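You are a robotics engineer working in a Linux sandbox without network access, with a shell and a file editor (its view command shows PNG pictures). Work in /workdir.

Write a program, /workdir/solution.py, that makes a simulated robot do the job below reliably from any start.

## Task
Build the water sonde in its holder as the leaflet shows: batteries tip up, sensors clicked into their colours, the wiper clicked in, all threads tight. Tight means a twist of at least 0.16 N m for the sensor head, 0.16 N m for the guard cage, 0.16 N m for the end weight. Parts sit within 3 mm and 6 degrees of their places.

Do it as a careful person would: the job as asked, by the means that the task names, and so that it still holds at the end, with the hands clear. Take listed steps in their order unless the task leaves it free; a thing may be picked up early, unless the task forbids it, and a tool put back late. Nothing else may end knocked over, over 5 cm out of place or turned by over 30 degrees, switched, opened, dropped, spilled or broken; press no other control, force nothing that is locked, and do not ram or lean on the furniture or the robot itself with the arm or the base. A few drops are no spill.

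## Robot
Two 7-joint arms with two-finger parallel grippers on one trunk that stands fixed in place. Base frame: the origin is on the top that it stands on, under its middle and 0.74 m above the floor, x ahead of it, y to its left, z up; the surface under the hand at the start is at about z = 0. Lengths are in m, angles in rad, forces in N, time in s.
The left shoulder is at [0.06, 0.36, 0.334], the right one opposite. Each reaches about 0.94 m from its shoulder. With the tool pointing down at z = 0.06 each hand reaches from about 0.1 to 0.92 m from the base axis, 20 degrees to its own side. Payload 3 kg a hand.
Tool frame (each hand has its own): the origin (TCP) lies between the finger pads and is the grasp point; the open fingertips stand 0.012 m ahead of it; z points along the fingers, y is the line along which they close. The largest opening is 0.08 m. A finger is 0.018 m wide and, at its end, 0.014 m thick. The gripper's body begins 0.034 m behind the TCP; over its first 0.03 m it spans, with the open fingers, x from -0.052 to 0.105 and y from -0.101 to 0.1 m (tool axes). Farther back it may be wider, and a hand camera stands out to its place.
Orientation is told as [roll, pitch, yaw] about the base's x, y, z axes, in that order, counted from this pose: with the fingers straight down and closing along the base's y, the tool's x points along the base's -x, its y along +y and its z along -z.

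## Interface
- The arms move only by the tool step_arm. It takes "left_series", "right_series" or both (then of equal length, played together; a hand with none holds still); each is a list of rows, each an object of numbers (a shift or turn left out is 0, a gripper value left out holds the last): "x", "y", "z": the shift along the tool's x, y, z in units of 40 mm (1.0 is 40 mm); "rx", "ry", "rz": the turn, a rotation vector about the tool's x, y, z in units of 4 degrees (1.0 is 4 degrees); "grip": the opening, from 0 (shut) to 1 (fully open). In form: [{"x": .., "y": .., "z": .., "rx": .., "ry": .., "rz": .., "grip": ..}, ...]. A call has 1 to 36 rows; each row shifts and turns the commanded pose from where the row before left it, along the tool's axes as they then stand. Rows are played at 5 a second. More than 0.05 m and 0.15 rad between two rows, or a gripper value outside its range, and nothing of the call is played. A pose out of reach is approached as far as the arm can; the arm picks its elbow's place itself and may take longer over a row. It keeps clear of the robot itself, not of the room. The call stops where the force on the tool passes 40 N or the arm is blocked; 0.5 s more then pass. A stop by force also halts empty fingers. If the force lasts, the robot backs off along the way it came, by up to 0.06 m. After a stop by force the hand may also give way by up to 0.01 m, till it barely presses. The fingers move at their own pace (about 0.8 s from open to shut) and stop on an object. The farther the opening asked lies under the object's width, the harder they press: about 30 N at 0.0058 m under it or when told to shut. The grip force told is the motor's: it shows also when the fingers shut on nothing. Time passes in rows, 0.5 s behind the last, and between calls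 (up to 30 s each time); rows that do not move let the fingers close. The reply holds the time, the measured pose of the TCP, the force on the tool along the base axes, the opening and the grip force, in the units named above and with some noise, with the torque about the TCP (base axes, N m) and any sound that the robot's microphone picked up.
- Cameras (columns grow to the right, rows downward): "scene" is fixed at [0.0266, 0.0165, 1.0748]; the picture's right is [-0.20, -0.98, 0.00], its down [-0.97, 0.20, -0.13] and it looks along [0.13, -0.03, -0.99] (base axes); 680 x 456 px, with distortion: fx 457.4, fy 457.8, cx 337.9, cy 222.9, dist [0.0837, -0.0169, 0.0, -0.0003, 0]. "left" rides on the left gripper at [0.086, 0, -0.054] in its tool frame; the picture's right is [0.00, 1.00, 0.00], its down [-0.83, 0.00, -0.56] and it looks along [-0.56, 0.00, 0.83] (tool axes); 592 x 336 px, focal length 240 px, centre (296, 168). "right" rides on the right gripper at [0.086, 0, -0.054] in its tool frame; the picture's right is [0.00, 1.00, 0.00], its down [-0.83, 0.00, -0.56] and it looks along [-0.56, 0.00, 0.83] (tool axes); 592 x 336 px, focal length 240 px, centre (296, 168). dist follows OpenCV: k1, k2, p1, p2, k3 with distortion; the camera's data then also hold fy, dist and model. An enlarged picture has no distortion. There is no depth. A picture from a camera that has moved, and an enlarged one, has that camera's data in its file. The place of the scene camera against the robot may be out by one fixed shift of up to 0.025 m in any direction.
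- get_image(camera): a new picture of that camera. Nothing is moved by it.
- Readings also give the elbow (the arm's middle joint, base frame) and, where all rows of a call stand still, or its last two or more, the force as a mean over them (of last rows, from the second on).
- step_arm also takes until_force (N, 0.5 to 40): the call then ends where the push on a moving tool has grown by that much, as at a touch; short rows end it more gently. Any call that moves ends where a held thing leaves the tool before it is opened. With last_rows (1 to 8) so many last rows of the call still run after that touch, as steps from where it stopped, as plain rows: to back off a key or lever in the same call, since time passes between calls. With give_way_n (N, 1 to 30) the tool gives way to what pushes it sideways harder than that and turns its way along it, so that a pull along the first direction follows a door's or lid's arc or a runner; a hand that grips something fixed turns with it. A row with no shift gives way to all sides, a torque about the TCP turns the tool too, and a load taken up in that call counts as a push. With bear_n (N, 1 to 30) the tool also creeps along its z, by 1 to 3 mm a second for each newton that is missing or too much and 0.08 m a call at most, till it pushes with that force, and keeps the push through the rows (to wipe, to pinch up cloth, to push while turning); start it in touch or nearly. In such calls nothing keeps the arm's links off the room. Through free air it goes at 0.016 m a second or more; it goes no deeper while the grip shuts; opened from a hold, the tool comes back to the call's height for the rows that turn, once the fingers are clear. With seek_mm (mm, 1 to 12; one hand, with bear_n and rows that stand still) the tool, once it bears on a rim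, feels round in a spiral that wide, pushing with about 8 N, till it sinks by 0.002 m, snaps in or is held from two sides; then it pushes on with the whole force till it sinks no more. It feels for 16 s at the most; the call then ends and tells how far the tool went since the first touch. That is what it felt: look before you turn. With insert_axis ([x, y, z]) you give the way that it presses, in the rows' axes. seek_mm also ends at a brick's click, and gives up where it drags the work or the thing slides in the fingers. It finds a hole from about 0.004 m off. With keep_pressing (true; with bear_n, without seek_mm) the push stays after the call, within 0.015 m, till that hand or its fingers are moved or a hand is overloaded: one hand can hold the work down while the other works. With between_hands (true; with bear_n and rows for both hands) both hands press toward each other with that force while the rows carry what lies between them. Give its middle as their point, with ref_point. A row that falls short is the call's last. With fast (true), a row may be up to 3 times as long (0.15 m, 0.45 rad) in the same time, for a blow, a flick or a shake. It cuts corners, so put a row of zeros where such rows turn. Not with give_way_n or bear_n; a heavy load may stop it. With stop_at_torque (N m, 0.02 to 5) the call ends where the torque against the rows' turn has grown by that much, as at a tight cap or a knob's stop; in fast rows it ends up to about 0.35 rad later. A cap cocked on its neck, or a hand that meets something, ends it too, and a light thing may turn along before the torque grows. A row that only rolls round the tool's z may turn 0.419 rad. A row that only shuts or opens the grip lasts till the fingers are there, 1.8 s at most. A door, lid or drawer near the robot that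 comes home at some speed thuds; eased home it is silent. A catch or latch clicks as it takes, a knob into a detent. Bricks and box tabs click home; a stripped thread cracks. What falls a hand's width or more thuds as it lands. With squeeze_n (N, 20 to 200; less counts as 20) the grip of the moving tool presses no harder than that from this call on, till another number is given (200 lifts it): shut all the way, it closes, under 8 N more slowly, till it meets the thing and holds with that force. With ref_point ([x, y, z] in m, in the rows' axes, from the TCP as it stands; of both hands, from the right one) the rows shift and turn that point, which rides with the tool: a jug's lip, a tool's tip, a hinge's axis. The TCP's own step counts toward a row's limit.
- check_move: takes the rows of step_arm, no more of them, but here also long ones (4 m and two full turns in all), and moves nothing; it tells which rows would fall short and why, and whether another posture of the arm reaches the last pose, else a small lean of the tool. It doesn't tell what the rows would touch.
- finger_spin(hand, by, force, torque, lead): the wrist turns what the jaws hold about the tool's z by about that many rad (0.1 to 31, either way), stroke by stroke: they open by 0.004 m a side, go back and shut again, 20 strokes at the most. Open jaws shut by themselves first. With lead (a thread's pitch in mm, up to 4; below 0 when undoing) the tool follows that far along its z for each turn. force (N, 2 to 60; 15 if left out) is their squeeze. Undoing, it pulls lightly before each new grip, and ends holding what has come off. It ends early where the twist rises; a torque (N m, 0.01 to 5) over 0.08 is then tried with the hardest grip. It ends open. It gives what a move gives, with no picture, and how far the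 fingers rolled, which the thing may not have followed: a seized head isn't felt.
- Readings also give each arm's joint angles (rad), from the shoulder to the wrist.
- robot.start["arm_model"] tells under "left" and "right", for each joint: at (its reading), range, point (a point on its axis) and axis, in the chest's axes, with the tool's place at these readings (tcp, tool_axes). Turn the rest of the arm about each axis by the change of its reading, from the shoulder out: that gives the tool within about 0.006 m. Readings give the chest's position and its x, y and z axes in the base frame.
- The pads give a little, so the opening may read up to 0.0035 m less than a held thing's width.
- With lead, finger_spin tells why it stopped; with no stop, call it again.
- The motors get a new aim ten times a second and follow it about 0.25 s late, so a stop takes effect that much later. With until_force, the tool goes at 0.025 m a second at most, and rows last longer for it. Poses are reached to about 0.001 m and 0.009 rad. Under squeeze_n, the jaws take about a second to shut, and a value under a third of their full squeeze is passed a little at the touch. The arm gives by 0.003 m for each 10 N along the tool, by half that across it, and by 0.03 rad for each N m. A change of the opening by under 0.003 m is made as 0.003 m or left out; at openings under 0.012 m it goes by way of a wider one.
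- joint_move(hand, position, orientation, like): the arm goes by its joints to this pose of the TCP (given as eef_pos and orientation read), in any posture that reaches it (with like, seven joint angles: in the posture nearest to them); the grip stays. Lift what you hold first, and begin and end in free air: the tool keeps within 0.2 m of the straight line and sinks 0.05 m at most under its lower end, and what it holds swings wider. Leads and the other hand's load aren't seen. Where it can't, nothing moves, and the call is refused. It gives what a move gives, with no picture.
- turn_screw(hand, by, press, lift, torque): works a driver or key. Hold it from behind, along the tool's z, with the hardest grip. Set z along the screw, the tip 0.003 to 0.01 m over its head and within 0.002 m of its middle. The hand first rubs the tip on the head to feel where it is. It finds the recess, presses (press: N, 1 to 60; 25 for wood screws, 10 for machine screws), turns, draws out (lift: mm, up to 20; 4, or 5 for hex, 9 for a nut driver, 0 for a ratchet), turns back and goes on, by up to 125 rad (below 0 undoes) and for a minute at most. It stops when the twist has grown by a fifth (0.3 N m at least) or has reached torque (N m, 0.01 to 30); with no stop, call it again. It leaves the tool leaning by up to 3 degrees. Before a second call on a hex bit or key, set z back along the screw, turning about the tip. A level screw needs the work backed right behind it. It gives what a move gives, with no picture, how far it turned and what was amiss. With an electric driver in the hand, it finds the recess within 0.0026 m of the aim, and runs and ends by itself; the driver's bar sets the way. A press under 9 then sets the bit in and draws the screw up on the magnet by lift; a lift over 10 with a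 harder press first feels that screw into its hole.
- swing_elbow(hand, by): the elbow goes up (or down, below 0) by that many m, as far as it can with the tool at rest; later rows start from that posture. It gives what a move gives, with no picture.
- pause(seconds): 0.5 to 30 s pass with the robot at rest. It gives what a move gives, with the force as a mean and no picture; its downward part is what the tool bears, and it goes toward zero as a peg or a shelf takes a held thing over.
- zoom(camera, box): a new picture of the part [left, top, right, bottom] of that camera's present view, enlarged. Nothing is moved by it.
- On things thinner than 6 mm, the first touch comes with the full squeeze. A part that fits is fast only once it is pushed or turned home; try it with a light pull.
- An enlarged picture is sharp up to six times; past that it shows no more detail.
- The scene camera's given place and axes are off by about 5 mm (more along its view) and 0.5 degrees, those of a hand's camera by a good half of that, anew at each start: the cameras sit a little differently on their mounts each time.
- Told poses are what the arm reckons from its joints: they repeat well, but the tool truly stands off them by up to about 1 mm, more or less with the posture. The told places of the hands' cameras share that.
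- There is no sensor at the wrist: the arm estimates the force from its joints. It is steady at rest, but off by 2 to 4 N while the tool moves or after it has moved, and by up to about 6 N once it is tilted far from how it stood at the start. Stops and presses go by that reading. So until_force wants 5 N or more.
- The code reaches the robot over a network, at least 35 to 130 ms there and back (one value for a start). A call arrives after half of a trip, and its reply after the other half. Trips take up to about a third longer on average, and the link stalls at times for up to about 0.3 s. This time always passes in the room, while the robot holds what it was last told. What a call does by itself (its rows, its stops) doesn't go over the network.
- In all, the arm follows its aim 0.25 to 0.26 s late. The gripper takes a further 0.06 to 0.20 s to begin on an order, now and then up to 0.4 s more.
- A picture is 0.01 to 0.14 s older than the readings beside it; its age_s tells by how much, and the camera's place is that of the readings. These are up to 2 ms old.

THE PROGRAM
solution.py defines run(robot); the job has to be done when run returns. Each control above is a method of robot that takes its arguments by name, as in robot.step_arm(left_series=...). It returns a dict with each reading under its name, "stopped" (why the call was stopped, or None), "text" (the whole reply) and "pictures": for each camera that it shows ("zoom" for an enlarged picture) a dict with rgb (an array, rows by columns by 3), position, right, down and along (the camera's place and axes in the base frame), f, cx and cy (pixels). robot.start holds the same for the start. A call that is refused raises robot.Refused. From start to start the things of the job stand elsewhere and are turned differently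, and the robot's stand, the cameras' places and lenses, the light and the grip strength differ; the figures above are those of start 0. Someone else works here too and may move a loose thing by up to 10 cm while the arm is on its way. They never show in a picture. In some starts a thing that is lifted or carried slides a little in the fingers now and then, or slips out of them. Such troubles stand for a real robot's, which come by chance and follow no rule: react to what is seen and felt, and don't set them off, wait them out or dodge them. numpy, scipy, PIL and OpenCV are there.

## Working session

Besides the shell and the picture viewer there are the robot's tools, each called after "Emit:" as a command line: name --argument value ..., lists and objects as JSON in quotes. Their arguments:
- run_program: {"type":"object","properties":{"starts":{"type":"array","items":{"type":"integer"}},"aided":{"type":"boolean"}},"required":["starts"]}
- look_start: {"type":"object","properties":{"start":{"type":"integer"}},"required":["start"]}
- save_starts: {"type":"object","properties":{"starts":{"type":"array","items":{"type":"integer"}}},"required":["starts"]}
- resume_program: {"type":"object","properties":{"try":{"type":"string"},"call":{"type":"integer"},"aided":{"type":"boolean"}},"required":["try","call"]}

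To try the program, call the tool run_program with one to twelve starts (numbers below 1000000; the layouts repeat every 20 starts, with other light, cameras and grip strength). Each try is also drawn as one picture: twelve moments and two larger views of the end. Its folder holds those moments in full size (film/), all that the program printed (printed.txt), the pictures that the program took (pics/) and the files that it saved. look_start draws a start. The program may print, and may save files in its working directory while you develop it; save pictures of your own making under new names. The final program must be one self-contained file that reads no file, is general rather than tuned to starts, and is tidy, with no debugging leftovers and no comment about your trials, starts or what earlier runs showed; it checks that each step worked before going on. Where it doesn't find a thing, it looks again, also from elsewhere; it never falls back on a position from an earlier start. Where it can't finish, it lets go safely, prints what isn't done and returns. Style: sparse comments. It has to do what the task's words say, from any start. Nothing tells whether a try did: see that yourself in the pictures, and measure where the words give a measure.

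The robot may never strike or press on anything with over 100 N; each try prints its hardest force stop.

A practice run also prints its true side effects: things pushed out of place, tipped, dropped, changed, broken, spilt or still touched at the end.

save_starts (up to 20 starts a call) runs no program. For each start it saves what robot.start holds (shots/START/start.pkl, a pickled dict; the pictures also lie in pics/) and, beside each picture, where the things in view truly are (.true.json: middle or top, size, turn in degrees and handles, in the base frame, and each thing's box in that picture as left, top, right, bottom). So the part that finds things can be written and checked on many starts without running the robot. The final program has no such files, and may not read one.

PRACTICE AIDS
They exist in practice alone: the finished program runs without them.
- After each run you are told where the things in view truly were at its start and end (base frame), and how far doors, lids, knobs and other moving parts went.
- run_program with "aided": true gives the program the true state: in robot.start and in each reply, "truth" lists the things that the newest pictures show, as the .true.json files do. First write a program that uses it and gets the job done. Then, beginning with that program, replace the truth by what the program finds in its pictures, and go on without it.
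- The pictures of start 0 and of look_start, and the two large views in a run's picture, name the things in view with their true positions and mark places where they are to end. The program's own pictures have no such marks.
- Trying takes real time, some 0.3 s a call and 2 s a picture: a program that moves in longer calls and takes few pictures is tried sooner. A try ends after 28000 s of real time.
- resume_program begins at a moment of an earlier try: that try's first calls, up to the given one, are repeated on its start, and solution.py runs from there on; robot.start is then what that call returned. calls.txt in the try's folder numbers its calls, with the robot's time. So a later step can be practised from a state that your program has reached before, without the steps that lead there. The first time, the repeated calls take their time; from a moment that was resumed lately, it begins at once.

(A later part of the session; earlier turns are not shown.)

Emit:
run_program --starts '[1,6,9]' --aided true

```text
start 1: the program ran to its end; ended at 778 s after 546 calls; force stops 0; side effects: none; picture: runs/024_start1/film.png
truly, at the start (base frame, m): battery housing middle [0.381, 0.078, 0.037], turned -158.0 degrees; green battery middle [0.361, 0.345, 0.025], turned -70.0 degrees; green battery middle [0.468, -0.167, 0.025], turned -174.0 degrees; green battery middle [0.348, 0.295, 0.025], turned 109.0 degrees; green battery middle [0.315, 0.111, 0.025], turned -42.0 degrees; drying capsule middle [0.501, 0.137, 0.036], turned -87.0 degrees; sensor head middle [0.248, -0.107, 0.029], turned 7.0 degrees; acidity sensor middle [0.353, -0.271, 0.032], turned -96.0 degrees; conductivity sensor middle [0.404, -0.322, 0.036], turned -96.0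 degrees; oxygen sensor middle [0.348, -0.316, 0.04], turned -96.0 degrees; turbidity sensor middle [0.408, -0.277, 0.044], turned -96.0 degrees; wiper middle [0.438, -0.533, 0.006], turned -71.0 degrees; guard cage middle [0.168, -0.222, 0.029], turned -164.0 degrees; end weight middle [0.512, -0.336, 0.01], turned -59.0 degrees; sensor block middle [0.376, -0.319, 0.015], turned -96.0 degrees; sample bottle middle [0.76, -0.52, 0.068], turned -107.0 degrees
truly, at the end (base frame, m): battery housing middle [0.559, 0.396, 0.037], turned -177.0 degrees; sensor head middle [0.559, 0.396, 0.091], turned 28.0 degrees; acidity sensor middle [0.353, -0.271, 0.032], turned -96.0 degrees; conductivity sensor middle [0.404, -0.322, 0.036], turned -96.0 degrees; oxygen sensor middle [0.348, -0.316, 0.04], turned -96.0 degrees; turbidity sensor middle [0.408, -0.277, 0.044], turned -96.0 degrees; wiper middle [0.438, -0.533, 0.006], turned -71.0 degrees; guard cage middle [0.168, -0.222, 0.029], turned -164.0 degrees; end weight middle [0.512, -0.336, 0.01], turned -59.0 degrees
Trying again: the sensor head does not get tight.
Trying again: the sensor head does not go in.
Trying again: something is in the way to the sensor head.
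Trying again: something is in the way to the sensor head.
Trying again: something is in the way to the sensor head.
Trying again: something is in the way to the sensor head.
Trying again: something is in the way to the sensor head.
Trying again: something is in the way to the sensor head.
Stopped: the sensor head could not be fitted.
Not done: sensor head, red sensor, yellow sensor, green sensor, white sensor, wiper, guard cage, end weight.

start 6: the program ran to its end; ended at 521 s after 352 calls; force stops 1, the hardest at 42 N; side effects: none; picture: runs/024_start6/film.png
truly, at the start (base frame, m): battery housing middle [0.439, 0.156, 0.037], turned -44.0 degrees; green battery middle [0.226, 0.023, 0.025], turned 81.0 degrees; green battery middle [0.17, 0.327, 0.025], turned 172.0 degrees; green battery middle [0.294, 0.107, 0.025], turned 131.0 degrees; green battery middle [0.109, 0.186, 0.025], turned 100.0 degrees; drying capsule middle [0.318, 0.172, 0.036], turned -82.0 degrees; sensor head middle [0.177, -0.04, 0.029], turned 56.0 degrees; acidity sensor middle [0.347, -0.21, 0.032], turned -59.0 degrees; conductivity sensor middle [0.418, -0.22, 0.036], turned -59.0 degrees; oxygen sensor middle [0.37, -0.248, 0.04], turned -59.0 degrees; turbidity sensor middle [0.395, -0.181, 0.044], turned -59.0 degrees; wiper middle [0.215, -0.19, 0.006], turned -47.0 degrees; guard cage middle [0.439, 0.036, 0.029], turned -53.0 degrees; end weight middle [0.424, -0.077, 0.01], turned 106.0 degrees; leaflet middle [0.637, 0.011, 0.133], turned -91.0 degrees; sample bottle middle [0.71, -0.42, 0.068], turned -107.0 degrees
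truly, at the end (base frame, m): battery housing middle [0.33, 0.0, 0.045], turned 0.0 degrees; green battery middle [0.315, -0.001, 0.073], turned -124.0 degrees; green battery middle [0.17, 0.327, 0.025], turned 172.0 degrees; green battery middle [0.346, -0.001, 0.073], turned 157.0 degrees; green battery middle [0.331, -0.015, 0.073], turned 80.0 degrees; drying capsule middle [0.33, -0.001, 0.079], turned -90.0 degrees; sensor head middle [0.177, -0.04, 0.029], turned 56.0 degrees; acidity sensor middle [0.347, -0.21, 0.032], turned -59.0 degrees; conductivity sensor middle [0.418, -0.22, 0.036], turned -59.0 degrees; oxygen sensor middle [0.37, -0.248, 0.04], turned -59.0 degrees; turbidity sensor middle [0.395, -0.181, 0.044], turned -59.0 degrees; wiper middle [0.215, -0.19, 0.006], turned -47.0 degrees; guard cage middle [0.438, 0.124, 0.029], turned 178.0 degrees; end weight middle [0.424, -0.077, 0.01], turned 106.0 degrees
Trying again: the battery left the right hand.
Trying again: the right arm finds no way.
Trying again: the right arm finds no way.
Trying again: the right arm finds no way.
Trying again: the right arm finds no way.
Trying again: the right arm finds no way.
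Trying again: the right arm finds no way.
Trying again: the right arm finds no way.
Trying again: the right arm finds no way.
Stopped: the battery could not be fitted.
Not done: battery, sensor head, red sensor, yellow sensor, green sensor, white sensor, wiper, guard cage, end weight.

start 9: the program ran to its end; ended at 1109 s after 917 calls; force stops 0; side effects: none; picture: runs/024_start9/film.png
truly, at the start (base frame, m): battery housing middle [0.451, 0.158, 0.037], turned 52.0 degrees; green battery middle [0.516, 0.364, 0.025], turned 16.0 degrees; green battery middle [0.364, 0.189, 0.025], turned -114.0 degrees; green battery middle [0.499, 0.323, 0.025], turned -152.0 degrees; green battery middle [0.298, 0.289, 0.025], turned -61.0 degrees; drying capsule middle [0.414, 0.253, 0.036], turned -76.0 degrees; sensor head middle [0.235, 0.07, 0.029], turned 35.0 degrees; acidity sensor middle [0.392, -0.125, 0.032], turned -96.0 degrees; conductivity sensor middle [0.443, -0.176, 0.036], turned -96.0 degrees; oxygen sensor middle [0.387, -0.17, 0.04], turned -96.0 degrees; turbidity sensor middle [0.447, -0.131, 0.044], turned -96.0 degrees; wiper middle [0.145, -0.222, 0.006], turned 123.0 degrees; guard cage middle [0.503, -0.023, 0.029], turned -141.0 degrees; end weight middle [0.372, -0.41, 0.01], turned 0.0 degrees; leaflet middle [0.687, 0.077, 0.133], turned -87.0 degrees; sensor block middle [0.415, -0.173, 0.015], turned -96.0 degrees
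truly, at the end (base frame, m): battery housing middle [0.568, -0.303, 0.037], turned -31.0 degrees; green battery middle [0.555, -0.295, 0.065], turned 2.0 degrees; green battery middle [0.576, -0.291, 0.065], turned 160.0 degrees; sensor head middle [0.568, -0.303, 0.091], turned 18.0 degrees; acidity sensor middle [0.392, -0.125, 0.032], turned -96.0 degrees; conductivity sensor middle [0.443, -0.176, 0.036], turned -96.0 degrees; oxygen sensor middle [0.387, -0.17, 0.04], turned -96.0 degrees; turbidity sensor middle [0.447, -0.131, 0.044], turned -96.0 degrees; wiper middle [0.145, -0.222, 0.006], turned 123.0 degrees; guard cage middle [0.503, -0.023, 0.029], turned -141.0 degrees; end weight middle [0.372, -0.41, 0.01], turned 0.0 degrees
Trying again: the right arm finds no way.
Trying again: the sensor head does not get tight.
Trying again: the sensor head does not get tight.
Trying again: the sensor head does not go in.
Trying again: something is in the way to the sensor head.
Trying again: something is in the way to the sensor head.
Trying again: something is in the way to the sensor head.
Trying again: something is in the way to the sensor head.
Trying again: something is in the way to the sensor head.
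Stopped: the sensor head could not be fitted.
Not done: sensor head, red sensor, yellow sensor, green sensor, white sensor, wiper, guard cage, end weight.
```

```bash
cd /workdir && for s in 1 6 9; do cp runs/024_start$s/world.pkl worlds/$s.pkl; done; grep -n -A70 "build sensor head" runs/024_start1/log.txt | cut -c1-190 | head -90
```

```text
101:[224 357s] build sensor head
102-[224 357s]   plan_pick sensor head left end [ 248.8 -107.    40. ] yaw -139 cost 0.14 q [ 1.2  0.2  0.   2.4 -0.   0.5 -1.2](0.0, (0, 0), 0.02) cpu 0.4
103-[231 370s]   best sensor head 0.86 [ 247.3 -105.5    0. ] up 1 cpu 0.1
104-[231 370s]   fit 48 sensor head 0.69 moved [ 0.4 -0.3  0. ] err [-0.3  1.2  0. ] tilt 0.0/0 yaw 8/7
105-[239 383s]   held 49 sensor head [0.73, 0.73, 0.39, 0.32, 0.31, 0.27] hold [-0.1 -0.3 37.9] d [-0.1 -0.3 -2.1] deg [0.1 0.1 0.4] err [-0.5  1.   2. ] tilt 0.1/0 yaw 15/15
106-[239 383s]   fit 49 battery housing 0.70 moved [-0.4  1.1  0. ] err [-0.9  0.1  0. ] tilt 0.0/0 yaw 91/180
107-[242 387s]   held 50 sensor head [0.74, 0.72, 0.64, 0.36, 0.34, 0.32] hold [ 0.2 -0.4 38.3] d [ 0.3 -0.1  0.5] deg [-0.   0.   0.2] err [0.1 0.5 1.4] tilt 0.2/0 yaw 16/15
108-[242 387s]   fit 50 battery housing 0.82 moved [ 0.1 -0.1  0. ] err [-0.8  0.1  0. ] tilt 0.0/0 yaw 90/180
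109-[244 390s]     l step_arm 8 {'until_force': 8} p [379.7 -99.9 116.4] F [-0.1  0.7  0.2] Mz -0.16 q7 -1.367 w 0.0574 row 6 (left hand): TOUCH was asked; the commanded pose now l 
110-[246 393s] screw sensor head
111-[246 393s]   plan_strokes sensor head left end [379.2 -99.9 111.9] yaw 52 cost 0.57 q [ 1.   0.3 -0.   2.2  0.   0.7  1.9] sweep 5.3 cpu 0.1
112-[253 410s]     l step_arm 18 {'stop_at_torque': 0.25} p [379.3 -99.8 110.6] F [ 1.  -0.2  0.3] Mz 0.04 q7 -2.943 w 0.0574  
113-[254 412s]     l step_arm 2 {'stop_at_torque': 0.25} p [379.3 -99.7 110.4] F [0.1 2.3 1.4] Mz 0.07 q7 -3.398 w 0.0574  
114-[256 417s]     l step_arm 18  p [379.1 -99.5 110.4] F [-0.8  0.6  0.1] Mz -0.15 q7 1.372 w 0.0724  
115-[261 426s]     l step_arm 17 {'stop_at_torque': 0.25} p [379.9 -99.4 110.3] F [ 0.8 -0.1  0. ] Mz -0.05 q7 -2.978 w 0.058  
116-[262 428s]     l step_arm 2 {'stop_at_torque': 0.25} p [379.6 -99.7 110.1] F [0.8 1.1 0.1] Mz -0.23 q7 -3.402 w 0.058  
117-[264 433s]     l step_arm 18  p [379.7 -99.2 110. ] F [0.8 0.2 0.1] Mz -0.14 q7 1.363 w 0.0721  
118-[268 439s]     l step_arm 17 {'stop_at_torque': 0.25} p [379.4 -99.8 111.1] F [-0.6  0.2 -0.3] Mz -0.17 q7 0.028 w 0.0569 row 6 (left hand): the torque grew by the amount asked; the  
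119-[269 440s]     l step_arm 1  p [ 379.5 -100.1  111.2] F [ 0.3 -0.9 -0.3] Mz -0.16 q7 0.023 w 0.0569  
120-[270 441s]     l step_arm 1  p [ 379.5 -100.   111.1] F [ 0.4 -0.1 -0.6] Mz -0.25 q7 0.016 w 0.0569  
121-[271 442s]     l step_arm 1  p [379.5 -99.9 111.1] F [ 0.5 -0.1 -0.7] Mz -0.14 q7 0.007 w 0.0569  
122-[272 443s]     l step_arm 1  p [379.5 -99.8 111.1] F [ 0.3 -0.2 -0.7] Mz -0.08 q7 0.0 w 0.0569  
123-[273 444s]     l step_arm 1  p [379.5 -99.7 111.1] F [ 0.5  0.8 -1.4] Mz -0.11 q7 -0.009 w 0.0569  
124-[274 444s]     l step_arm 1  p [379.6 -99.9 111.1] F [ 0.1  2.9 -0.4] Mz -0.15 q7 -0.028 w 0.0569  
125-[275 445s]     l step_arm 1  p [379.6 -99.8 111.1] F [ 1.3  2.2 -0.5] Mz -0.18 q7 -0.044 w 0.0569  
126-[276 446s]     l step_arm 1  p [379.7 -99.7 111.1] F [ 1.   2.4 -0.6] Mz -0.22 q7 -0.061 w 0.0569  
127-[277 447s]     l step_arm 1  p [379.8 -99.7 111.1] F [ 1.9  2.1 -0.1] Mz -0.15 q7 -0.08 w 0.0569  
128-[278 451s]     l step_arm 12 {'stop_at_torque': 0.25} p [379.8 -99.5 110.5] F [ 0.4  0.3 -0.2] Mz -0.13 q7 -3.11 w 0.0569  
129-[279 452s]     l step_arm 2 {'stop_at_torque': 0.25} p [379.9 -99.4 110.5] F [0.9 1.  0.3] Mz -0.13 q7 -3.417 w 0.0569  
130-[281 459s]     l step_arm 18  p [ 379.6 -100.1  111. ] F [-1.   1.3 -0.4] Mz -0.06 q7 1.375 w 0.0719  
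131-[285 464s]     l step_arm 17 {'stop_at_torque': 0.25} p [379.4 -99.5 111.5] F [-0.1  0.1  0.3] Mz -0.3 q7 0.757 w 0.0578 row 3 (left hand): the torque grew by the amount asked; the  
132-[286 465s]     l step_arm 1  p [379.4 -99.4 111.5] F [-0.3  0.7 -0.2] Mz -0.25 q7 0.75 w 0.0578  
133-[287 466s]     l step_arm 1  p [379.4 -99.4 111.5] F [0.2 0.8 0.3] Mz -0.14 q7 0.744 w 0.0578  
134-[288 466s]     l step_arm 1  p [379.4 -99.4 111.5] F [0.2 0.9 0.1] Mz -0.16 q7 0.744 w 0.0578  
135-[289 467s]     l step_arm 1  p [379.4 -99.4 111.5] F [0.7 0.7 0.1] Mz -0.18 q7 0.731 w 0.0578  
136-[290 468s]     l step_arm 1  p [379.4 -99.4 111.5] F [1.4 0.4 0.2] Mz -0.22 q7 0.723 w 0.0578  
137-[291 469s]     l step_arm 1  p [379.4 -99.4 111.5] F [0.9 0.6 0.9] Mz -0.3 q7 0.709 w 0.0578  
138-[292 470s]     l step_arm 1  p [379.4 -99.4 111.5] F [1.4 1.  0.6] Mz -0.12 q7 0.688 w 0.0578  
139-[293 471s]     l step_arm 1  p [379.4 -99.4 111.5] F [2.2 0.8 0.7] Mz -0.15 q7 0.672 w 0.0578  
140-[294 472s]     l step_arm 1  p [379.4 -99.4 111.5] F [1.3 0.1 1.3] Mz -0.08 q7 0.651 w 0.0578  
141-[295 474s]     l step_arm 14 {'stop_at_torque': 0.25} p [379.8 -99.5 111.4] F [0.8 1.1 0.4] Mz -0.34 q7 -0.852 w 0.0568 row 7 (left hand): the torque grew by the amount asked; the  
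142-[296 474s]     l step_arm 1  p [379.8 -99.6 111.4] F [1.  1.9 0.3] Mz -0.46 q7 -0.85 w 0.0568  
143-[297 475s]     l step_arm 1  p [379.8 -99.4 111.4] F [0.6 1.5 0.3] Mz -0.25 q7 -0.853 w 0.0568  
144-[298 476s]     l step_arm 1  p [379.7 -99.5 111.4] F [ 0.4  1.3 -0.2] Mz -0.18 q7 -0.86 w 0.0568  
145-[299 477s]     l step_arm 1  p [379.8 -99.5 111.4] F [ 0.4  2.1 -0.1] Mz -0.21 q7 -0.867 w 0.0568  
146-[300 478s]     l step_arm 1  p [379.8 -99.5 111.4] F [0.6 0.9 0.1] Mz -0.3 q7 -0.88 w 0.0568  
147-[301 479s]     l step_arm 1  p [379.9 -99.5 111.4] F [ 0.7  2.2 -0.9] Mz -0.25 q7 -0.895 w 0.0568  
148-[302 480s]     l step_arm 1  p [379.9 -99.4 111.4] F [ 0.5  1.8 -1.3] Mz -0.04 q7 -0.909 w 0.0568  
149-[303 480s]     l step_arm 1  p [379.9 -99.5 111.4] F [ 0.1  1.7 -0.8] Mz 0.07 q7 -0.927 w 0.0568  
150-[304 481s]     l step_arm 1  p [379.9 -99.5 111.4] F [-0.5  0.6 -1. ] Mz 0.03 q7 -0.942 w 0.0568  
151-[305 482s]     l step_arm 9 {'stop_at_torque': 0.25} p [380.  -99.3 111.4] F [ 0.3  0.8 -0.2] Mz -0.29 q7 -1.087 w 0.0576 row 2 (left hand): the torque grew by the amount asked; the  
152-[306 483s]     l step_arm 1  p [380.1 -99.3 111.4] F [ 0.5  0.4 -0.6] Mz -0.23 q7 -1.087 w 0.0576  
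153-[307 484s]     l step_arm 1  p [380.  -99.4 111.4] F [ 0.2  0.2 -0.2] Mz -0.16 q7 -1.094 w 0.0576  
154-[308 485s]     l step_arm 1  p [380.  -99.4 111.4] F [0.5 0.  0.2] Mz -0.18 q7 -1.101 w 0.0576  
155-[309 486s]     l step_arm 1  p [379.9 -99.4 111.4] F [ 0.2  0.1 -0.1] Mz -0.08 q7 -1.108 w 0.0576  
156-[310 487s]     l step_arm 1  p [379.9 -99.4 111.4] F [ 0.5 -0.2  0.2] Mz -0.07 q7 -1.115 w 0.0576  
157-[311 488s]     l step_arm 1  p [380.1 -99.3 111.4] F [ 0.2 -0.4  0.3] Mz 0.23 q7 -1.131 w 0.0576  
158-[312 489s]     l step_arm 1  p [380.1 -99.3 111.4] F [ 0.4 -0.2  0.3] Mz 0.25 q7 -1.145 w 0.0576  
159-[313 489s]     l step_arm 1  p [380.1 -99.3 111.4] F [0.4 0.6 0.6] Mz 0.18 q7 -1.162 w 0.0576  
160-[314 490s]     l step_arm 1  p [380.1 -99.3 111.4] F [-0.8  0.   0.1] Mz 0.12 q7 -1.178 w 0.0576  
161-[315 492s]     l step_arm 8 {'stop_at_torque': 0.25} p [380.  -99.5 111.9] F [ 0.8 -0.2  1.9] Mz -0.43 q7 -1.499 w 0.0576 row 3 (left hand): the torque grew by the amount asked; the  
162-[316 492s]     l step_arm 1  p [380.  -99.5 111.9] F [ 0.8 -0.5  1.1] Mz -0.28 q7 -1.501 w 0.0576  
163-[317 493s]     l step_arm 1  p [379.9 -99.5 111.9] F [0.3 0.4 1.1] Mz -0.26 q7 -1.508 w 0.0576  
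164-[318 494s]     l step_arm 1  p [379.9 -99.5 111.9] F [ 0.  -0.3  1.1] Mz -0.33 q7 -1.515 w 0.0576  
165-[319 495s]     l step_arm 1  p [379.9 -99.5 111.9] F [0.3 0.4 0.4] Mz -0.28 q7 -1.522 w 0.0576  
166-[320 496s]     l step_arm 1  p [379.9 -99.5 111.9] F [0.8 0.8 0.6] Mz -0.2 q7 -1.529 w 0.0576  
167-[321 497s]     l step_arm 1  p [380.  -99.5 111.9] F [ 1.2  0.2 -0.5] Mz 0.06 q7 -1.543 w 0.0576  
168-[322 498s]     l step_arm 1  p [380.  -99.5 111.9] F [1.7 0.2 0.4] Mz 0.21 q7 -1.559 w 0.0576  
169-[323 498s]     l step_arm 1  p [380.  -99.5 111.9] F [-0.3  0.5  0.1] Mz -0.05 q7 -1.576 w 0.0576  
170-[324 499s]     l step_arm 1  p [380.  -99.5 111.9] F [-0.1  0.4 -0.3] Mz 0.11 q7 -1.592 w 0.0576  
171-[326 504s]     l step_arm 12  p [380.  -99.4 112.3] F [ 0.4 -0.6 -1. ] Mz -0.15 q7 1.555 w 0.0716  
```

```bash
cd /workdir && sed -n '171,420p' runs/024_start1/log.txt | grep -v "step_arm 1  " | cut -c1-170 | head -60; ls runs; ls runs/024_start1 runs/024_start1/film
```

```text
[326 504s]     l step_arm 12  p [380.  -99.4 112.3] F [ 0.4 -0.6 -1. ] Mz -0.15 q7 1.555 w 0.0716  
[332 510s]     l step_arm 17 {'stop_at_torque': 0.25} p [379.  -99.9 111.3] F [ 1.4 -0.2 -0.9] Mz -0.3 q7 1.524 w 0.0578 row 2 (left hand): the torque grew by the amount 
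[342 519s]     l step_arm 17 {'stop_at_torque': 0.25} p [379.1 -99.7 111.1] F [0.3 0.9 0.2] Mz -0.27 q7 1.292 w 0.0568 row 2 (left hand): the torque grew by the amount as
[352 528s]     l step_arm 16 {'stop_at_torque': 0.25} p [379.  -99.5 111.2] F [-0.2  0.2  0.3] Mz -0.28 q7 1.025 w 0.0573 row 2 (left hand): the torque grew by the amount
[362 536s]     l step_arm 15 {'stop_at_torque': 0.25} p [379.  -99.3 111.5] F [0.1 0.6 1.8] Mz -0.31 q7 0.681 w 0.0574 row 3 (left hand): the torque grew by the amount as
[373 547s]     l step_arm 5  p [378.7 -99.4 111.5] F [ 0.  -1.2 -0.5] Mz -0.13 q7 1.768 w 0.0724  
[379 554s]     l step_arm 18 {'stop_at_torque': 0.25} p [379.6 -99.9 111.5] F [2.1 0.3 0.2] Mz -0.29 q7 1.703 w 0.0568 row 2 (left hand): the torque grew by the amount as
[389 563s]     l step_arm 17 {'stop_at_torque': 0.25} p [379.9 -99.5 112.4] F [1.9 0.8 1.5] Mz -0.23 q7 1.41 w 0.0575 row 3 (left hand): the torque grew by the amount ask
[399 573s]     l step_arm 16 {'stop_at_torque': 0.25} p [379.  -99.7 112. ] F [ 1.1  0.4 -1.1] Mz -0.19 q7 1.225 w 0.0568 row 2 (left hand): the torque grew by the amount
[409 582s]     l step_arm 16 {'stop_at_torque': 0.25} p [379.4 -99.6 112.2] F [ 1.9  1.1 -0.3] Mz -0.38 q7 1.04 w 0.0578 row 2 (left hand): the torque grew by the amount 
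[420 592s]     l step_arm 4  p [379.4 -99.2 112. ] F [ 0.9  0.1 -0.8] Mz -0.15 q7 1.791 w 0.0718  
[425 598s]     l step_arm 18 {'stop_at_torque': 0.25} p [ 379.3 -100.2  111.3] F [ 1.5 -0.5 -1. ] Mz -0.3 q7 1.679 w 0.0572 row 2 (left hand): the torque grew by the amou
[435 606s]     l step_arm 17 {'stop_at_torque': 0.25} p [ 379.  -100.   111.4] F [-0.7  0.  -0.6] Mz -0.3 q7 1.372 w 0.0569 row 3 (left hand): the torque grew by the amou
[445 615s]     l step_arm 16 {'stop_at_torque': 0.25} p [379.6 -99.6 111.6] F [ 0.9 -0.2  1.3] Mz -0.42 q7 0.979 w 0.0574 row 3 (left hand): the torque grew by the amount
[455 624s]     l step_arm 15 {'stop_at_torque': 0.25} p [379.9 -99.5 111.8] F [ 1.2  0.3 -0.9] Mz -0.41 q7 0.689 w 0.0573 row 3 (left hand): the torque grew by the amount
[466 635s]     l step_arm 5  p [379.6 -99.3 111.8] F [0.3 1.4 0.4] Mz -0.25 q7 1.77 w 0.0723  
[466 635s] !! TROUBLE in screw : the sensor head does not get tight
[467 636s]   plan_pick sensor head left end [379.5 -99.6 118.1] yaw 46 cost 0.01 q [ 1.   0.2  0.   2.2 -0.   0.8  1.8](0.0, (0, 0), 0.02) cpu 0.7
[477 652s]   held 51 sensor head [0.35, 0.28, 0.25, 0.75, 0.63, 0.47] hold [ 0.1 -0.6 46. ] d [ 0.2 -0.5  6. ] deg [ 0.   0.2 -8.7] err [ 0.3 -0.2  2.1] tilt 0.1/0 yaw 24
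[477 652s]   fit 51 battery housing 0.22 moved [0.5 0.5 0. ] err [  0.7   0.6 -49. ] tilt 0.0/0 yaw 90/179
[480 656s]   held 52 sensor head [0.75, 0.75, 0.76, 0.3, 0.28, 0.25] hold [ 0.1 -0.2 46.2] d [-0.1  0.4  0.2] deg [-0.1  0.  -0.1] err [0.2 0.4 1.4] tilt 0.1/0 yaw 16/15
[480 656s]   fit 52 battery housing 0.40 moved [-0.5  0.2  0. ] err [ -0.2   0.3 -15. ] tilt 0.0/0 yaw 91/170
[482 658s]     l step_arm 8 {'until_force': 8} p [379.3 -99.4 130.6] F [ 0.6  1.  -2.8] Mz -0.22 q7 1.627 w 0.0575 row 4 (left hand): TOUCH was asked; the commanded pose 
[484 659s]   held 53 sensor head [0.74, 0.74, 0.74, 0.32, 0.35, 0.27] hold [ 0.3 -0.2 46.4] d [ 0.2 -0.1  0.2] deg [-0.   0.4 -0. ] err [-0.   0.3  1.3] tilt 0.4/0 yaw 16
[484 659s]   fit 53 battery housing 0.33 moved [-1.1 -0.3  0. ] err [ -0.3   0.  -16. ] tilt 0.0/0 yaw 91/170
[488 663s]     l step_arm 8 {'until_force': 8} p [ 377.3 -100.1  131.2] F [-0.1  1.5 -1.9] Mz -0.19 q7 1.639 w 0.0575 row 4 (left hand): TOUCH was asked; the commanded po
[489 680s]     l step_arm 5 {'seek_mm': 5} p [378.5 -94.5 129.8] F [0.  1.7 4.5] Mz -0.15 q7 1.637 w 0.0575  
[491 682s]   held 54 sensor head [0.73, 0.72, 0.64, 0.32, 0.3, 0.26] hold [ 2.2 -0.3 45.8] d [ 1.9 -0.1 -0.6] deg [-0.1  2.7 -0.4] err [0.4 0.6 1.6] tilt 2.9/3 yaw 16/16
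[491 682s]   fit 54 battery housing 0.24 moved [-0.6  0.1  0. ] err [  2.    3.2 -14. ] tilt 0.0/3 yaw 91/171
[496 687s]     l step_arm 8 {'until_force': 8} p [376.6 -99.8 130.4] F [ 0.4  0.6 -3.5] Mz -0.14 q7 1.703 w 0.0575 row 3 (left hand): TOUCH was asked; the commanded pose 
[497 704s]     l step_arm 5 {'seek_mm': 5} p [372.5 -97.  130.6] F [ 2.  -2.2  4.6] Mz -0.27 q7 1.702 w 0.0575  
[497 704s] !! TROUBLE in insert : the sensor head does not go in
[498 705s] put_down 
[502 715s]     l step_arm 33 {'until_force': 6} p [559.5 398.9 110.9] F [ 0.5  1.3 -3.2] Mz -0.13 q7 0.843 w 0.0575 row 12 (left hand): TOUCH was asked; the commanded pos
[504 718s]   plan_pick sensor head left end [560. 399. 105.] yaw 58 cost 0.04 q [-0.1  0.1 -0.   2.4 -0.   0.7  0.9](0.0, (0, 0), 0.02) cpu 0.3
[508 722s]   best sensor head 0.63 [557.2 396.1  58. ] up -1 cpu 0.3
[508 722s]   fit 55 sensor head 0.36 moved [0.3 0.4 0. ] err [  0.4   0.5 -62. ] tilt 180.0/0 yaw -138/28
[508 722s]   plan_pick sensor head left end [557.4 396.5  46. ] yaw 57 cost 0.50 q [-0.1  0.2 -0.   2.4 -0.   0.6  0.9](0.0, (0, 0), 0.02) cpu 0.1
[511 725s]   best sensor head 0.75 [557.4 396.5  58. ] up -1 cpu 0.2
[511 725s]   fit 56 sensor head 0.42 moved [-0.   0.9  0. ] err [  0.4   1.4 -62. ] tilt 180.0/0 yaw 2/28
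[513 729s]     l step_arm 20 {'until_force': 8} p [557.4 398.2  85.8] F [-0.3  2.1  0. ] Mz -0.16 q7 0.99 w 0.0785 row 13 (left hand): TOUCH was asked; the commanded pose
[513 729s] !! TROUBLE in fetch : something is in the way to the sensor head
[514 731s]   plan_pick sensor head left end [557.4 397.4  46. ] yaw 62 cost 0.50 q [-0.1  0.2 -0.   2.4 -0.   0.6  1. ](0.0, (0, 0), 0.02) cpu 0.2
[517 733s]   best sensor head 0.77 [557.4 394.6  58. ] up -1 cpu 0.3
[517 733s]   fit 57 sensor head 0.40 moved [ 1.2  2.2 -0. ] err [  0.6   0.8 -62. ] tilt 180.0/0 yaw 45/28
[519 738s]     l step_arm 20 {'until_force': 8} p [558.6 397.   85.8] F [2.3 1.2 0.8] Mz -0.08 q7 0.965 w 0.0785 row 13 (left hand): TOUCH was asked; the commanded pose n
[519 738s] !! TROUBLE in fetch : something is in the way to the sensor head
[520 740s]   plan_pick sensor head left end [558.6 396.8  46. ] yaw 60 cost 0.50 q [-0.1  0.2 -0.   2.4 -0.   0.6  1. ](0.0, (0, 0), 0.02) cpu 0.2
[523 742s]   best sensor head 0.71 [557.1 395.4  58. ] up -1 cpu 0.3
[523 742s]   fit 58 sensor head 0.40 moved [0.9 1.9 0. ] err [  0.1   1.2 -62. ] tilt 180.0/0 yaw -138/28
[525 746s]     l step_arm 20 {'until_force': 8} p [558.4 397.7  85.8] F [2.2 1.7 1. ] Mz -0.19 q7 0.909 w 0.0785 row 14 (left hand): TOUCH was asked; the commanded pose n
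[525 746s] !! TROUBLE in fetch : something is in the way to the sensor head
[526 748s]   plan_pick sensor head left end [558.1 397.2  46. ] yaw 57 cost 0.50 q [-0.1  0.2 -0.   2.4 -0.   0.6  0.9](0.0, (0, 0), 0.02) cpu 0.2
[529 750s]   best sensor head 0.71 [559.5 395.8  58. ] up -1 cpu 0.2
[529 750s]   fit 59 sensor head 0.41 moved [-0.6  1.4  0. ] err [ -0.1   1.2 -62. ] tilt 180.0/0 yaw -92/28
[531 755s]     l step_arm 20 {'until_force': 8} p [559.2 397.   85.9] F [0.2 0.3 1.2] Mz -0.16 q7 0.939 w 0.0785 row 14 (left hand): TOUCH was asked; the commanded pose n
[531 755s] !! TROUBLE in fetch : something is in the way to the sensor head
[532 757s]   plan_pick sensor head left end [558.9 397.2  46. ] yaw 58 cost 0.50 q [-0.1  0.2 -0.   2.4 -0.   0.6  0.9](0.0, (0, 0), 0.02) cpu 0.2
[535 759s]   best sensor head 0.71 [560.4 397.2  58. ] up -1 cpu 0.2
[535 759s]   fit 60 sensor head 0.43 moved [-0.6 -0.6  0. ] err [  0.8   0.7 -62. ] tilt 180.0/0 yaw -36/28
002_start0
003_start0
004_start0
005_start3
006_start16
006_start7
007_start27
008_start10
009_start16
010_start16
011_start16
012_start16
013_start16
014_start16
015_start16
016_start16
018_start20
018_start21
018_start22
018_start23
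018_start24
018_start25
019_start16
020_start16
021_start40
021_start42
021_start44
021_start45
021_start48
021_start53
022_start1
022_start6
022_start9
023_start1
023_start6
023_start9
024_start1
024_start6
024_start9
runs/024_start1:
calls.txt
film
film.png
fits.pkl
log.txt
pics
printed.txt
solution.py
world.pkl

runs/024_start1/film:
00_0s.png
01_27s.png
02_72s.png
03_93s.png
04_141s.png
05_174s.png
06_252s.png
07_314s.png
08_433s.png
09_537s.png
10_704s.png
11_778s.png
```

```bash
cd /workdir && sed -n '172,215p' runs/024_start1/log.txt | awk '{for(i=1;i<=NF;i++) if($i=="Mz") printf "%s:%s(q %s w %s) ", $5,$(i+1),$(i+3),$(i+5); } END{print ""}'; echo; grep -n "stop_at_torque" runs/024_start9/log.txt | cut -c1-150 | head -30; grep -l "stop_at_torque" runs/0*/solution.py
```

```text
17:-0.3(q 1.524 w 0.0578) 1:-0.23(q 1.522 w 0.0576) 1:-0.24(q 1.511 w 0.0576) 1:-0.18(q 1.503 w 0.0576) 1:-0.28(q 1.496 w 0.0576) 1:-0.25(q 1.489 w 0.0576) 1:0.0(q 1.477 w 0.0576) 1:0.11(q 1.461 w 0.0576) 1:0.09(q 1.443 w 0.0576) 1:0.06(q 1.422 w 0.0576) 17:-0.27(q 1.292 w 0.0568) 1:-0.18(q 1.29 w 0.0568) 1:-0.21(q 1.283 w 0.0568) 1:-0.27(q 1.276 w 0.0568) 1:-0.26(q 1.269 w 0.0568) 1:-0.25(q 1.262 w 0.0568) 1:-0.12(q 1.246 w 0.0568) 1:0.18(q 1.23 w 0.0568) 1:0.08(q 1.21 w 0.0568) 1:0.07(q 1.194 w 0.0568) 16:-0.28(q 1.025 w 0.0573) 1:-0.22(q 1.023 w 0.0573) 1:-0.32(q 1.012 w 0.0573) 1:-0.32(q 1.004 w 0.0573) 1:-0.27(q 0.997 w 0.0573) 1:-0.12(q 0.99 w 0.0573) 1:-0.02(q 0.979 w 0.0573) 1:-0.1(q 0.96 w 0.0573) 1:-0.02(q 0.942 w 0.0573) 1:0.01(q 0.925 w 0.0573) 15:-0.31(q 0.681 w 0.0574) 1:-0.25(q 0.681 w 0.0574) 1:-0.21(q 0.674 w 0.0574) 1:-0.3(q 0.665 w 0.0574) 1:-0.39(q 0.658 w 0.0574) 1:-0.4(q 0.651 w 0.0574) 1:-0.31(q 0.637 w 0.0574) 1:0.07(q 0.621 w 0.0574) 1:0.02(q 0.604 w 0.0574) 1:0.06(q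 0.586 w 0.0574) 5:-0.13(q 1.768 w 0.0724) 18:-0.29(q 1.703 w 0.0568) 1:-0.23(q 1.695 w 0.0568) 1:-0.26(q 1.688 w 0.0568) 

121:[295 436s]     r step_arm 18 {'stop_at_torque': 0.25} p [380.4  50.1 111.1] F [-1.  -0.7 -0.2] Mz -0.05 q7 1.456 w 0.058  
122:[296 437s]     r step_arm 2 {'stop_at_torque': 0.25} p [380.2  50.1 110.9] F [ 0.3  1.  -1.4] Mz -0.13 q7 1.838 w 0.058  
124:[304 452s]     r step_arm 17 {'stop_at_torque': 0.25} p [380.7  50.4 110.4] F [-2.4  0.5  0.9] Mz -0.04 q7 1.484 w 0.0569  
125:[305 453s]     r step_arm 2 {'stop_at_torque': 0.25} p [380.2  50.1 110.2] F [-2.   1.5  1.2] Mz -0.01 q7 1.841 w 0.0569  
127:[311 466s]     r step_arm 17 {'stop_at_torque': 0.25} p [380.3  50.4 110. ] F [-1.1  0.4 -0.3] Mz -0.05 q7 1.47 w 0.0578  
128:[312 467s]     r step_arm 2 {'stop_at_torque': 0.25} p [381.   50.3 110. ] F [-0.8  1.1  0.3] Mz 0.07 q7 1.861 w 0.0578  
130:[318 479s]     r step_arm 17 {'stop_at_torque': 0.25} p [380.   49.8 110.9] F [0.4 0.2 1.7] Mz -0.25 q7 -0.609 w 0.058 row 11 (right hand): the to
140:[328 487s]     r step_arm 9 {'stop_at_torque': 0.25} p [379.5  49.6 110.9] F [ 0.7  0.9 -1.3] Mz -0.3 q7 -0.155 w 0.0576 row 3 (right hand): the t
150:[338 495s]     r step_arm 7 {'stop_at_torque': 0.25} p [379.1  49.8 111.5] F [ 0.4  1.  -0.4] Mz -0.26 q7 0.175 w 0.0575 row 3 (right hand): the t
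160:[348 504s]     r step_arm 6 {'stop_at_torque': 0.25} p [379.2  50.  111.7] F [ 1.1  1.  -0.7] Mz -0.26 q7 0.531 w 0.0576 row 3 (right hand): the t
171:[365 521s]     r step_arm 17 {'stop_at_torque': 0.25} p [380.4  50.6 111.1] F [-0.2  1.5 -0.6] Mz -0.19 q7 -3.021 w 0.0568 row 2 (right hand): the
181:[375 530s]     r step_arm 17 {'stop_at_torque': 0.25} p [380.9  50.6 111.7] F [ 2.5  0.5 -0.6] Mz -0.14 q7 -2.73 w 0.0576 row 3 (right hand): the 
191:[385 539s]     r step_arm 16 {'stop_at_torque': 0.25} p [381.8  50.4 110.9] F [ 1.2  1.8 -0.2] Mz -0.04 q7 -2.337 w 0.0573 row 3 (right hand): the
201:[395 547s]     r step_arm 14 {'stop_at_torque': 0.25} p [381.7  49.7 111.4] F [-0.4 -0.3  0.1] Mz -0.15 q7 -1.948 w 0.0575 row 3 (right hand): the
212:[412 564s]     r step_arm 18 {'stop_at_torque': 0.25} p [380.1  50.6 111.2] F [0.7 0.9 0.3] Mz -0.22 q7 -3.149 w 0.0577 row 2 (right hand): the to
222:[422 573s]     r step_arm 17 {'stop_at_torque': 0.25} p [380.4  50.6 112.4] F [-0.2 -0.2 -0.2] Mz -0.31 q7 -2.829 w 0.0578 row 3 (right hand): the
232:[432 581s]     r step_arm 16 {'stop_at_torque': 0.25} p [380.   50.2 112.1] F [-0.7 -0.2  0.2] Mz -0.16 q7 -2.33 w 0.0577 row 3 (right hand): the 
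242:[442 590s]     r step_arm 14 {'stop_at_torque': 0.25} p [380.3  50.  111.3] F [ 1.4  1.  -0.5] Mz -0.15 q7 -1.904 w 0.0568 row 3 (right hand): the
253:[459 606s]     r step_arm 18 {'stop_at_torque': 0.25} p [380.7  50.8 111.5] F [-0.6 -0.3  0.6] Mz -0.29 q7 -3.032 w 0.0576 row 3 (right hand): the
263:[469 614s]     r step_arm 17 {'stop_at_torque': 0.25} p [381.2  50.8 111.8] F [-0.9  1.   2. ] Mz -0.16 q7 -2.644 w 0.0575 row 3 (right hand): the
273:[479 623s]     r step_arm 15 {'stop_at_torque': 0.25} p [382.1  50.3 112.2] F [ 1.6 -0.8 -0.2] Mz -0.34 q7 -2.246 w 0.0576 row 3 (right hand): the
283:[489 631s]     r step_arm 14 {'stop_at_torque': 0.25} p [381.2  49.7 112.1] F [ 0.3  1.7 -2.1] Mz -0.23 q7 -1.871 w 0.0577 row 3 (right hand): the
307:[537 690s]     r step_arm 18 {'stop_at_torque': 0.25} p [381.3  50.1 111.6] F [-2.2  2.4 -0.9] Mz -0.12 q7 -3.346 w 0.0568 row 2 (right hand): the
317:[547 699s]     r step_arm 18 {'stop_at_torque': 0.25} p [382.3  50.5 113.1] F [-0.8  1.  -0.6] Mz -0.41 q7 -2.758 w 0.0578 row 3 (right hand): the
327:[557 709s]     r step_arm 16 {'stop_at_torque': 0.25} p [381.9  48.9 111.8] F [1.3 0.1 0.1] Mz -0.18 q7 -1.632 w 0.0578 row 5 (right hand): the to
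337:[567 718s]     r step_arm 12 {'stop_at_torque': 0.25} p [381.1  49.2 111.8] F [0.3 1.8 0.8] Mz -0.25 q7 -0.571 w 0.0575 row 5 (right hand): the to
348:[584 735s]     r step_arm 18 {'stop_at_torque': 0.25} p [381.   50.6 111.2] F [-1.1  0.8 -1.7] Mz -0.22 q7 -3.133 w 0.0577 row 2 (right hand): the
358:[594 744s]     r step_arm 17 {'stop_at_torque': 0.25} p [381.   50.8 111.4] F [-0.5  1.1 -0.9] Mz -0.06 q7 -2.869 w 0.0577 row 2 (right hand): the
368:[604 754s]     r step_arm 16 {'stop_at_torque': 0.25} p [380.9  50.2 111.9] F [ 0.9  0.5 -0.4] Mz -0.3 q7 -1.084 w 0.0569 row 7 (right hand): the 
378:[614 762s]     r step_arm 10 {'stop_at_torque': 0.25} p [380.6  49.8 112.6] F [ 0.3 -2.   1.9] Mz -0.1 q7 -0.895 w 0.0573 row 2 (right hand): the 
runs/013_start16/solution.py
runs/014_start16/solution.py
runs/022_start1/solution.py
runs/022_start6/solution.py
runs/022_start9/solution.py
runs/023_start1/solution.py
runs/023_start6/solution.py
runs/023_start9/solution.py
runs/024_start1/solution.py
runs/024_start6/solution.py
runs/024_start9/solution.py
```

```bash
cd /workdir && tail -45 runs/014_start16/solution.py | cut -c1-200; echo ------; tail -50 runs/014_start16/printed.txt | cut -c1-220
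```

```text
exec(open('/workdir/dev/lib1.py').read())
def roll(b,h,a,n,**k):
    rows=[{'rz':float(np.degrees(a/n)/4)} for i in range(n)]
    return b.do(h,'step_arm',**{h+'_series':rows},**k)
def run(robot):
    b=C(robot); h='right'
    H=np.array([.37944,.05007,0])
    c=[.2244,.0117]
    b.over(h,[*c,.1],rad(90),z=0.17,grip=0.076); b.go(h,[([*c,.036],None)],step=.02,quiet=1); b.grip(h,0)
    P=H+[0,0,.115+.036]
    b.over(h,P,rad(160),z=0.19); b.exact(h,P)
    b.go(h,[(b.pose(h)[0]-Z*0.06,None)],step=0.003,until_force=8); b.truth('head')
    for i in range(8):
        r=roll(b,h,3.0,10,stop_at_torque=0.25)
        b.truth('head')
        if r['stopped']:
            r=b.do(h,'pause',seconds=0.6)
            r=roll(b,h,0.3,20,stop_at_torque=0.1); b.truth('head')
            r=b.do(h,'pause',seconds=0.6)
            b.grip(h,0.07)
            r=b.do(h,'finger_spin',hand=h,by=1.0,force=30,torque=0.3,lead=2); print(r['stopped'],r['text'][-200:]); b.truth('head')
            break
        b.grip(h,0.07)
        p,R=b.meas(h)
        yaw=b.last[h+'_orientation'][2]
        b.quiet=1
        roll(b,h,-(2.8-yaw),8); b.quiet=0
        p,R=b.meas(h)
        b.go(h,[([H[0],H[1],p[2]],down(2.8))],quiet=1)
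        b.grip(h,0,squeeze_n=30)
    b.over(h,H+Z*0.18,0,z=0.18,grip=0.04,still=2)
    b.pic(h,'tight',at=H+Z*0.11,size=0.1)
------
#3 t=96 p=[224.5  12.   35.8] o=[-0.003, -0.004, 1.564] F=[-1.4, -0.5, 0.0] Mz=0.08 w=57.9 g=20 
   exact 2 [ 0.3 -0.5 -0.3]
#8 t=105 p=[379.6  49.6 111.7] o=[-0.002, 0.004, 2.787] F=[-0.7, 0.4, -0.1] Mz=0.01 w=57.9 g=21 stopped in row 15 (right hand): the force on the tool changed by as much as
#10 t=108 p=[379.   50.3 111.4] o=[0.002, -0.002, -0.206] F=[-1.3, 0.4, -3.3] Mz=0.22 w=57.9 g=21 
#12 t=110 p=[379.4  49.4 112.3] o=[0.004, -0.002, -0.215] F=[-0.4, -0.5, 0.1] Mz=0.22 w=70.0 g=0 
#15 t=115 p=[379.3  50.3 112.2] o=[0.005, 0.0, 2.792] F=[-0.8, -0.7, -0.2] Mz=0.08 w=57.0 g=25 
#16 t=118 p=[379.4  50.6 111.2] o=[-0.002, 0.002, -0.206] F=[-2.6, 0.9, 0.0] Mz=0.07 w=57.0 g=24 
#18 t=119 p=[379.6  50.5 111.7] o=[0.0, 0.004, -0.204] F=[-1.5, -0.6, 0.1] Mz=0.02 w=70.0 g=0 
#21 t=124 p=[379.9  49.8 111.7] o=[0.004, -0.004, 2.789] F=[-2.3, -1.7, -0.7] Mz=0.14 w=57.9 g=25 
#22 t=127 p=[379.3  50.  110.8] o=[0.003, 0.004, -0.211] F=[-1.2, 0.1, -0.3] Mz=0.03 w=57.9 g=25 
#24 t=128 p=[379.5  50.1 111.9] o=[-0.003, 0.0, -0.209] F=[-1.0, -1.2, -0.4] Mz=0.0 w=70.0 g=0 
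#27 t=134 p=[379.3  50.5 111.8] o=[-0.002, 0.001, 2.793] F=[-0.4, -1.2, -0.7] Mz=0.01 w=57.6 g=24 
#28 t=138 p=[379.1  50.5 111.6] o=[-0.004, 0.0, -0.206] F=[-0.4, -2.7, 0.0] Mz=0.08 w=57.6 g=24 
#30 t=140 p=[379.1  50.3 111.9] o=[0.004, 0.004, -0.208] F=[0.0, -0.6, 0.9] Mz=0.01 w=69.7 g=0 
#33 t=146 p=[379.8  50.5 111.7] o=[0.003, -0.003, 2.791] F=[-0.8, -1.6, 1.3] Mz=0.14 w=57.4 g=25 
#34 t=149 p=[380.   50.  112.1] o=[0.002, 0.005, -0.205] F=[0.3, -0.7, -0.4] Mz=-0.08 w=57.4 g=24 
#36 t=151 p=[379.9  49.9 111.7] o=[0.002, 0.005, -0.206] F=[0.1, -0.5, -0.4] Mz=-0.03 w=70.4 g=0 
#39 t=156 p=[379.6  50.1 111.9] o=[0.0, -0.002, 2.794] F=[-0.3, -2.2, 0.0] Mz=0.02 w=57.6 g=25 
#40 t=160 p=[379.6  49.7 112. ] o=[0.004, 0.002, -0.206] F=[-0.1, -0.5, -0.6] Mz=0.06 w=57.6 g=25 
#42 t=162 p=[379.7  49.9 112.1] o=[0.004, 0.002, -0.206] F=[0.0, -1.3, -0.3] Mz=0.05 w=69.7 g=0 
#45 t=167 p=[379.5  49.7 112.2] o=[0.0, 0.0, 2.787] F=[-0.3, -0.2, -0.7] Mz=0.04 w=57.0 g=27 
#46 t=169 p=[379.4  49.9 111.8] o=[0.002, 0.002, 2.098] F=[1.2, -0.3, 0.9] Mz=-0.06 w=57.0 g=28 stopped in row 3 (right hand): the torque grew by the amount asked; the com
#48 t=170 p=[379.4  49.9 111.8] o=[0.002, 0.002, 2.098] F=[1.3, -0.3, 0.8] Mz=-0.09 w=57.0 g=28 
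#49 t=172 p=[379.4  50.  111.8] o=[0.003, 0.003, 2.047] F=[0.8, -2.2, 0.3] Mz=-0.02 w=57.0 g=27 stopped in row 6 (right hand): the torque grew by the amount asked; the com
#51 t=173 p=[379.4  50.  111.8] o=[0.002, 0.003, 2.047] F=[1.3, -2.4, 0.2] Mz=-0.02 w=57.0 g=28 
#52 t=174 p=[379.4  50.  111.8] o=[0.002, 0.003, 2.047] F=[1.0, -2.2, 0.3] Mz=-0.02 w=70.0 g=0 
#53 t=187 p=[379.3  49.9 111.7] o=[0.0, 0.002, 1.838] F=[0.0, -1.1, -0.4] Mz=0.14 w=71.9 g=0 the twist at the wrist rose to the torque asked for fingers rolled: 0.035 strokes: 2
the twist at the wrist rose to the torque asked for 
chest position: [-0.0001, 0.0001, 0.3339]
chest axes: [[1.0, 0.0, 0.0], [0.0, 1.0, 0.0], [0.0, 0.0, 1.0]]
fingers rolled: 0.035
strokes: 2
stopped: the twist at the wrist rose to the torque asked for
```

```bash
cd /workdir && for r in 015 016 019 020; do echo == $r; grep -c . runs/${r}_start16/printed.txt; grep -n "roll\|finger_spin" runs/${r}_start16/solution.py | cut -c1-160 | head; done; tail -42 runs/015_start16/printed.txt | cut -c1-170
```

```text
== 015
38
2:def roll(b,h,a,n,**k):
9:    roll(b,h,0.1,2); b.cmd[h]=None
12:        r=roll(b,h,0.01 if i<12 else 0.02,1)
== 016
72
== 019
37
== 020
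22
   exact 2 [ 0.3  0.  -0.1]
#5 t=200 p=[379.3  50.4 105.6] o=[0.0, -0.005, 1.398] F=[-1.4, -1.2, 0.5] Mz=0.03 w=57.6 g=25 
0 1.391 0.06 [-1.6, -1.5, 0.5] None [] [90.0, 6.0]
1 1.381 0.02 [-1.2, -1.3, 0.5] None [] 
2 1.374 0.03 [-1.0, -1.0, 0.7] None [] 
3 1.361 0.1 [-1.5, -1.4, 0.7] None [] [89.0, 4.0]
4 1.359 0.27 [-1.1, -1.5, 0.6] None [] 
5 1.359 0.6 [-0.6, -1.4, 0.6] None [] 
6 1.358 0.88 [-0.4, -1.6, 0.6] None [] [89.0, 4.0]
7 1.347 1.02 [0.2, -1.2, 0.4] None [] 
8 1.34 0.96 [0.3, -0.7, 0.2] None [] 
9 1.32 0.84 [-0.8, -2.2, 1.4] None [] [89.0, 4.0]
10 1.318 0.9 [-0.3, -1.4, 1.0] None [] 
11 1.309 0.98 [-0.2, -1.1, 0.8] None [] 
12 1.279 0.93 [0.0, 0.8, 0.6] None [] [89.0, 4.0]
13 1.266 0.99 [-0.7, -1.4, 0.4] None [] 
14 1.245 0.88 [0.2, 0.6, -0.6] None [] 
15 1.225 0.8 [-0.1, -0.7, -0.3] None [] [89.0, 4.0]
16 1.202 0.78 [1.0, 0.1, -0.6] None [] 
17 1.174 0.57 [-0.6, -0.4, -0.9] None [] 
18 1.159 0.69 [-0.3, 0.3, -1.3] None [] [89.0, 4.0]
19 1.137 0.6 [-1.5, -2.4, -0.6] None [] 
20 1.11 0.27 [0.3, 1.1, -0.8] None [] 
21 1.091 0.44 [2.9, 2.4, -1.1] None [] [89.0, 4.0]
22 1.071 0.37 [1.2, 0.0, -0.5] None [] 
23 1.056 0.46 [0.7, 2.8, -0.2] None [] 
24 1.049 0.91 [0.9, 1.8, -0.3] None [] [89.0, 4.0]
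25 1.026 1.03 [2.0, -0.5, 0.0] None [] 
26 1.007 0.96 [0.9, -1.9, 0.1] None [] 
27 0.992 1.05 [1.7, -1.6, -0.4] None [] [89.0, 4.0]
28 0.969 1.04 [0.3, 0.6, -0.5] None [] 
29 0.948 1.05 [1.8, 0.3, -0.6] None [] 
30 0.929 0.94 [0.2, -2.1, 3.6] None [] [89.0, 4.0]
31 0.896 0.8 [2.1, -0.8, 2.7] None [] 
32 0.89 1.03 [0.4, -0.9, 2.6] None [] 
33 0.862 0.86 [-0.5, -2.0, 3.5] None [] [89.0, 4.0]
34 0.844 0.88 [-0.2, -2.5, 3.0] None [] 
35 0.827 0.9 [1.4, -1.1, 2.7] None [] 
```

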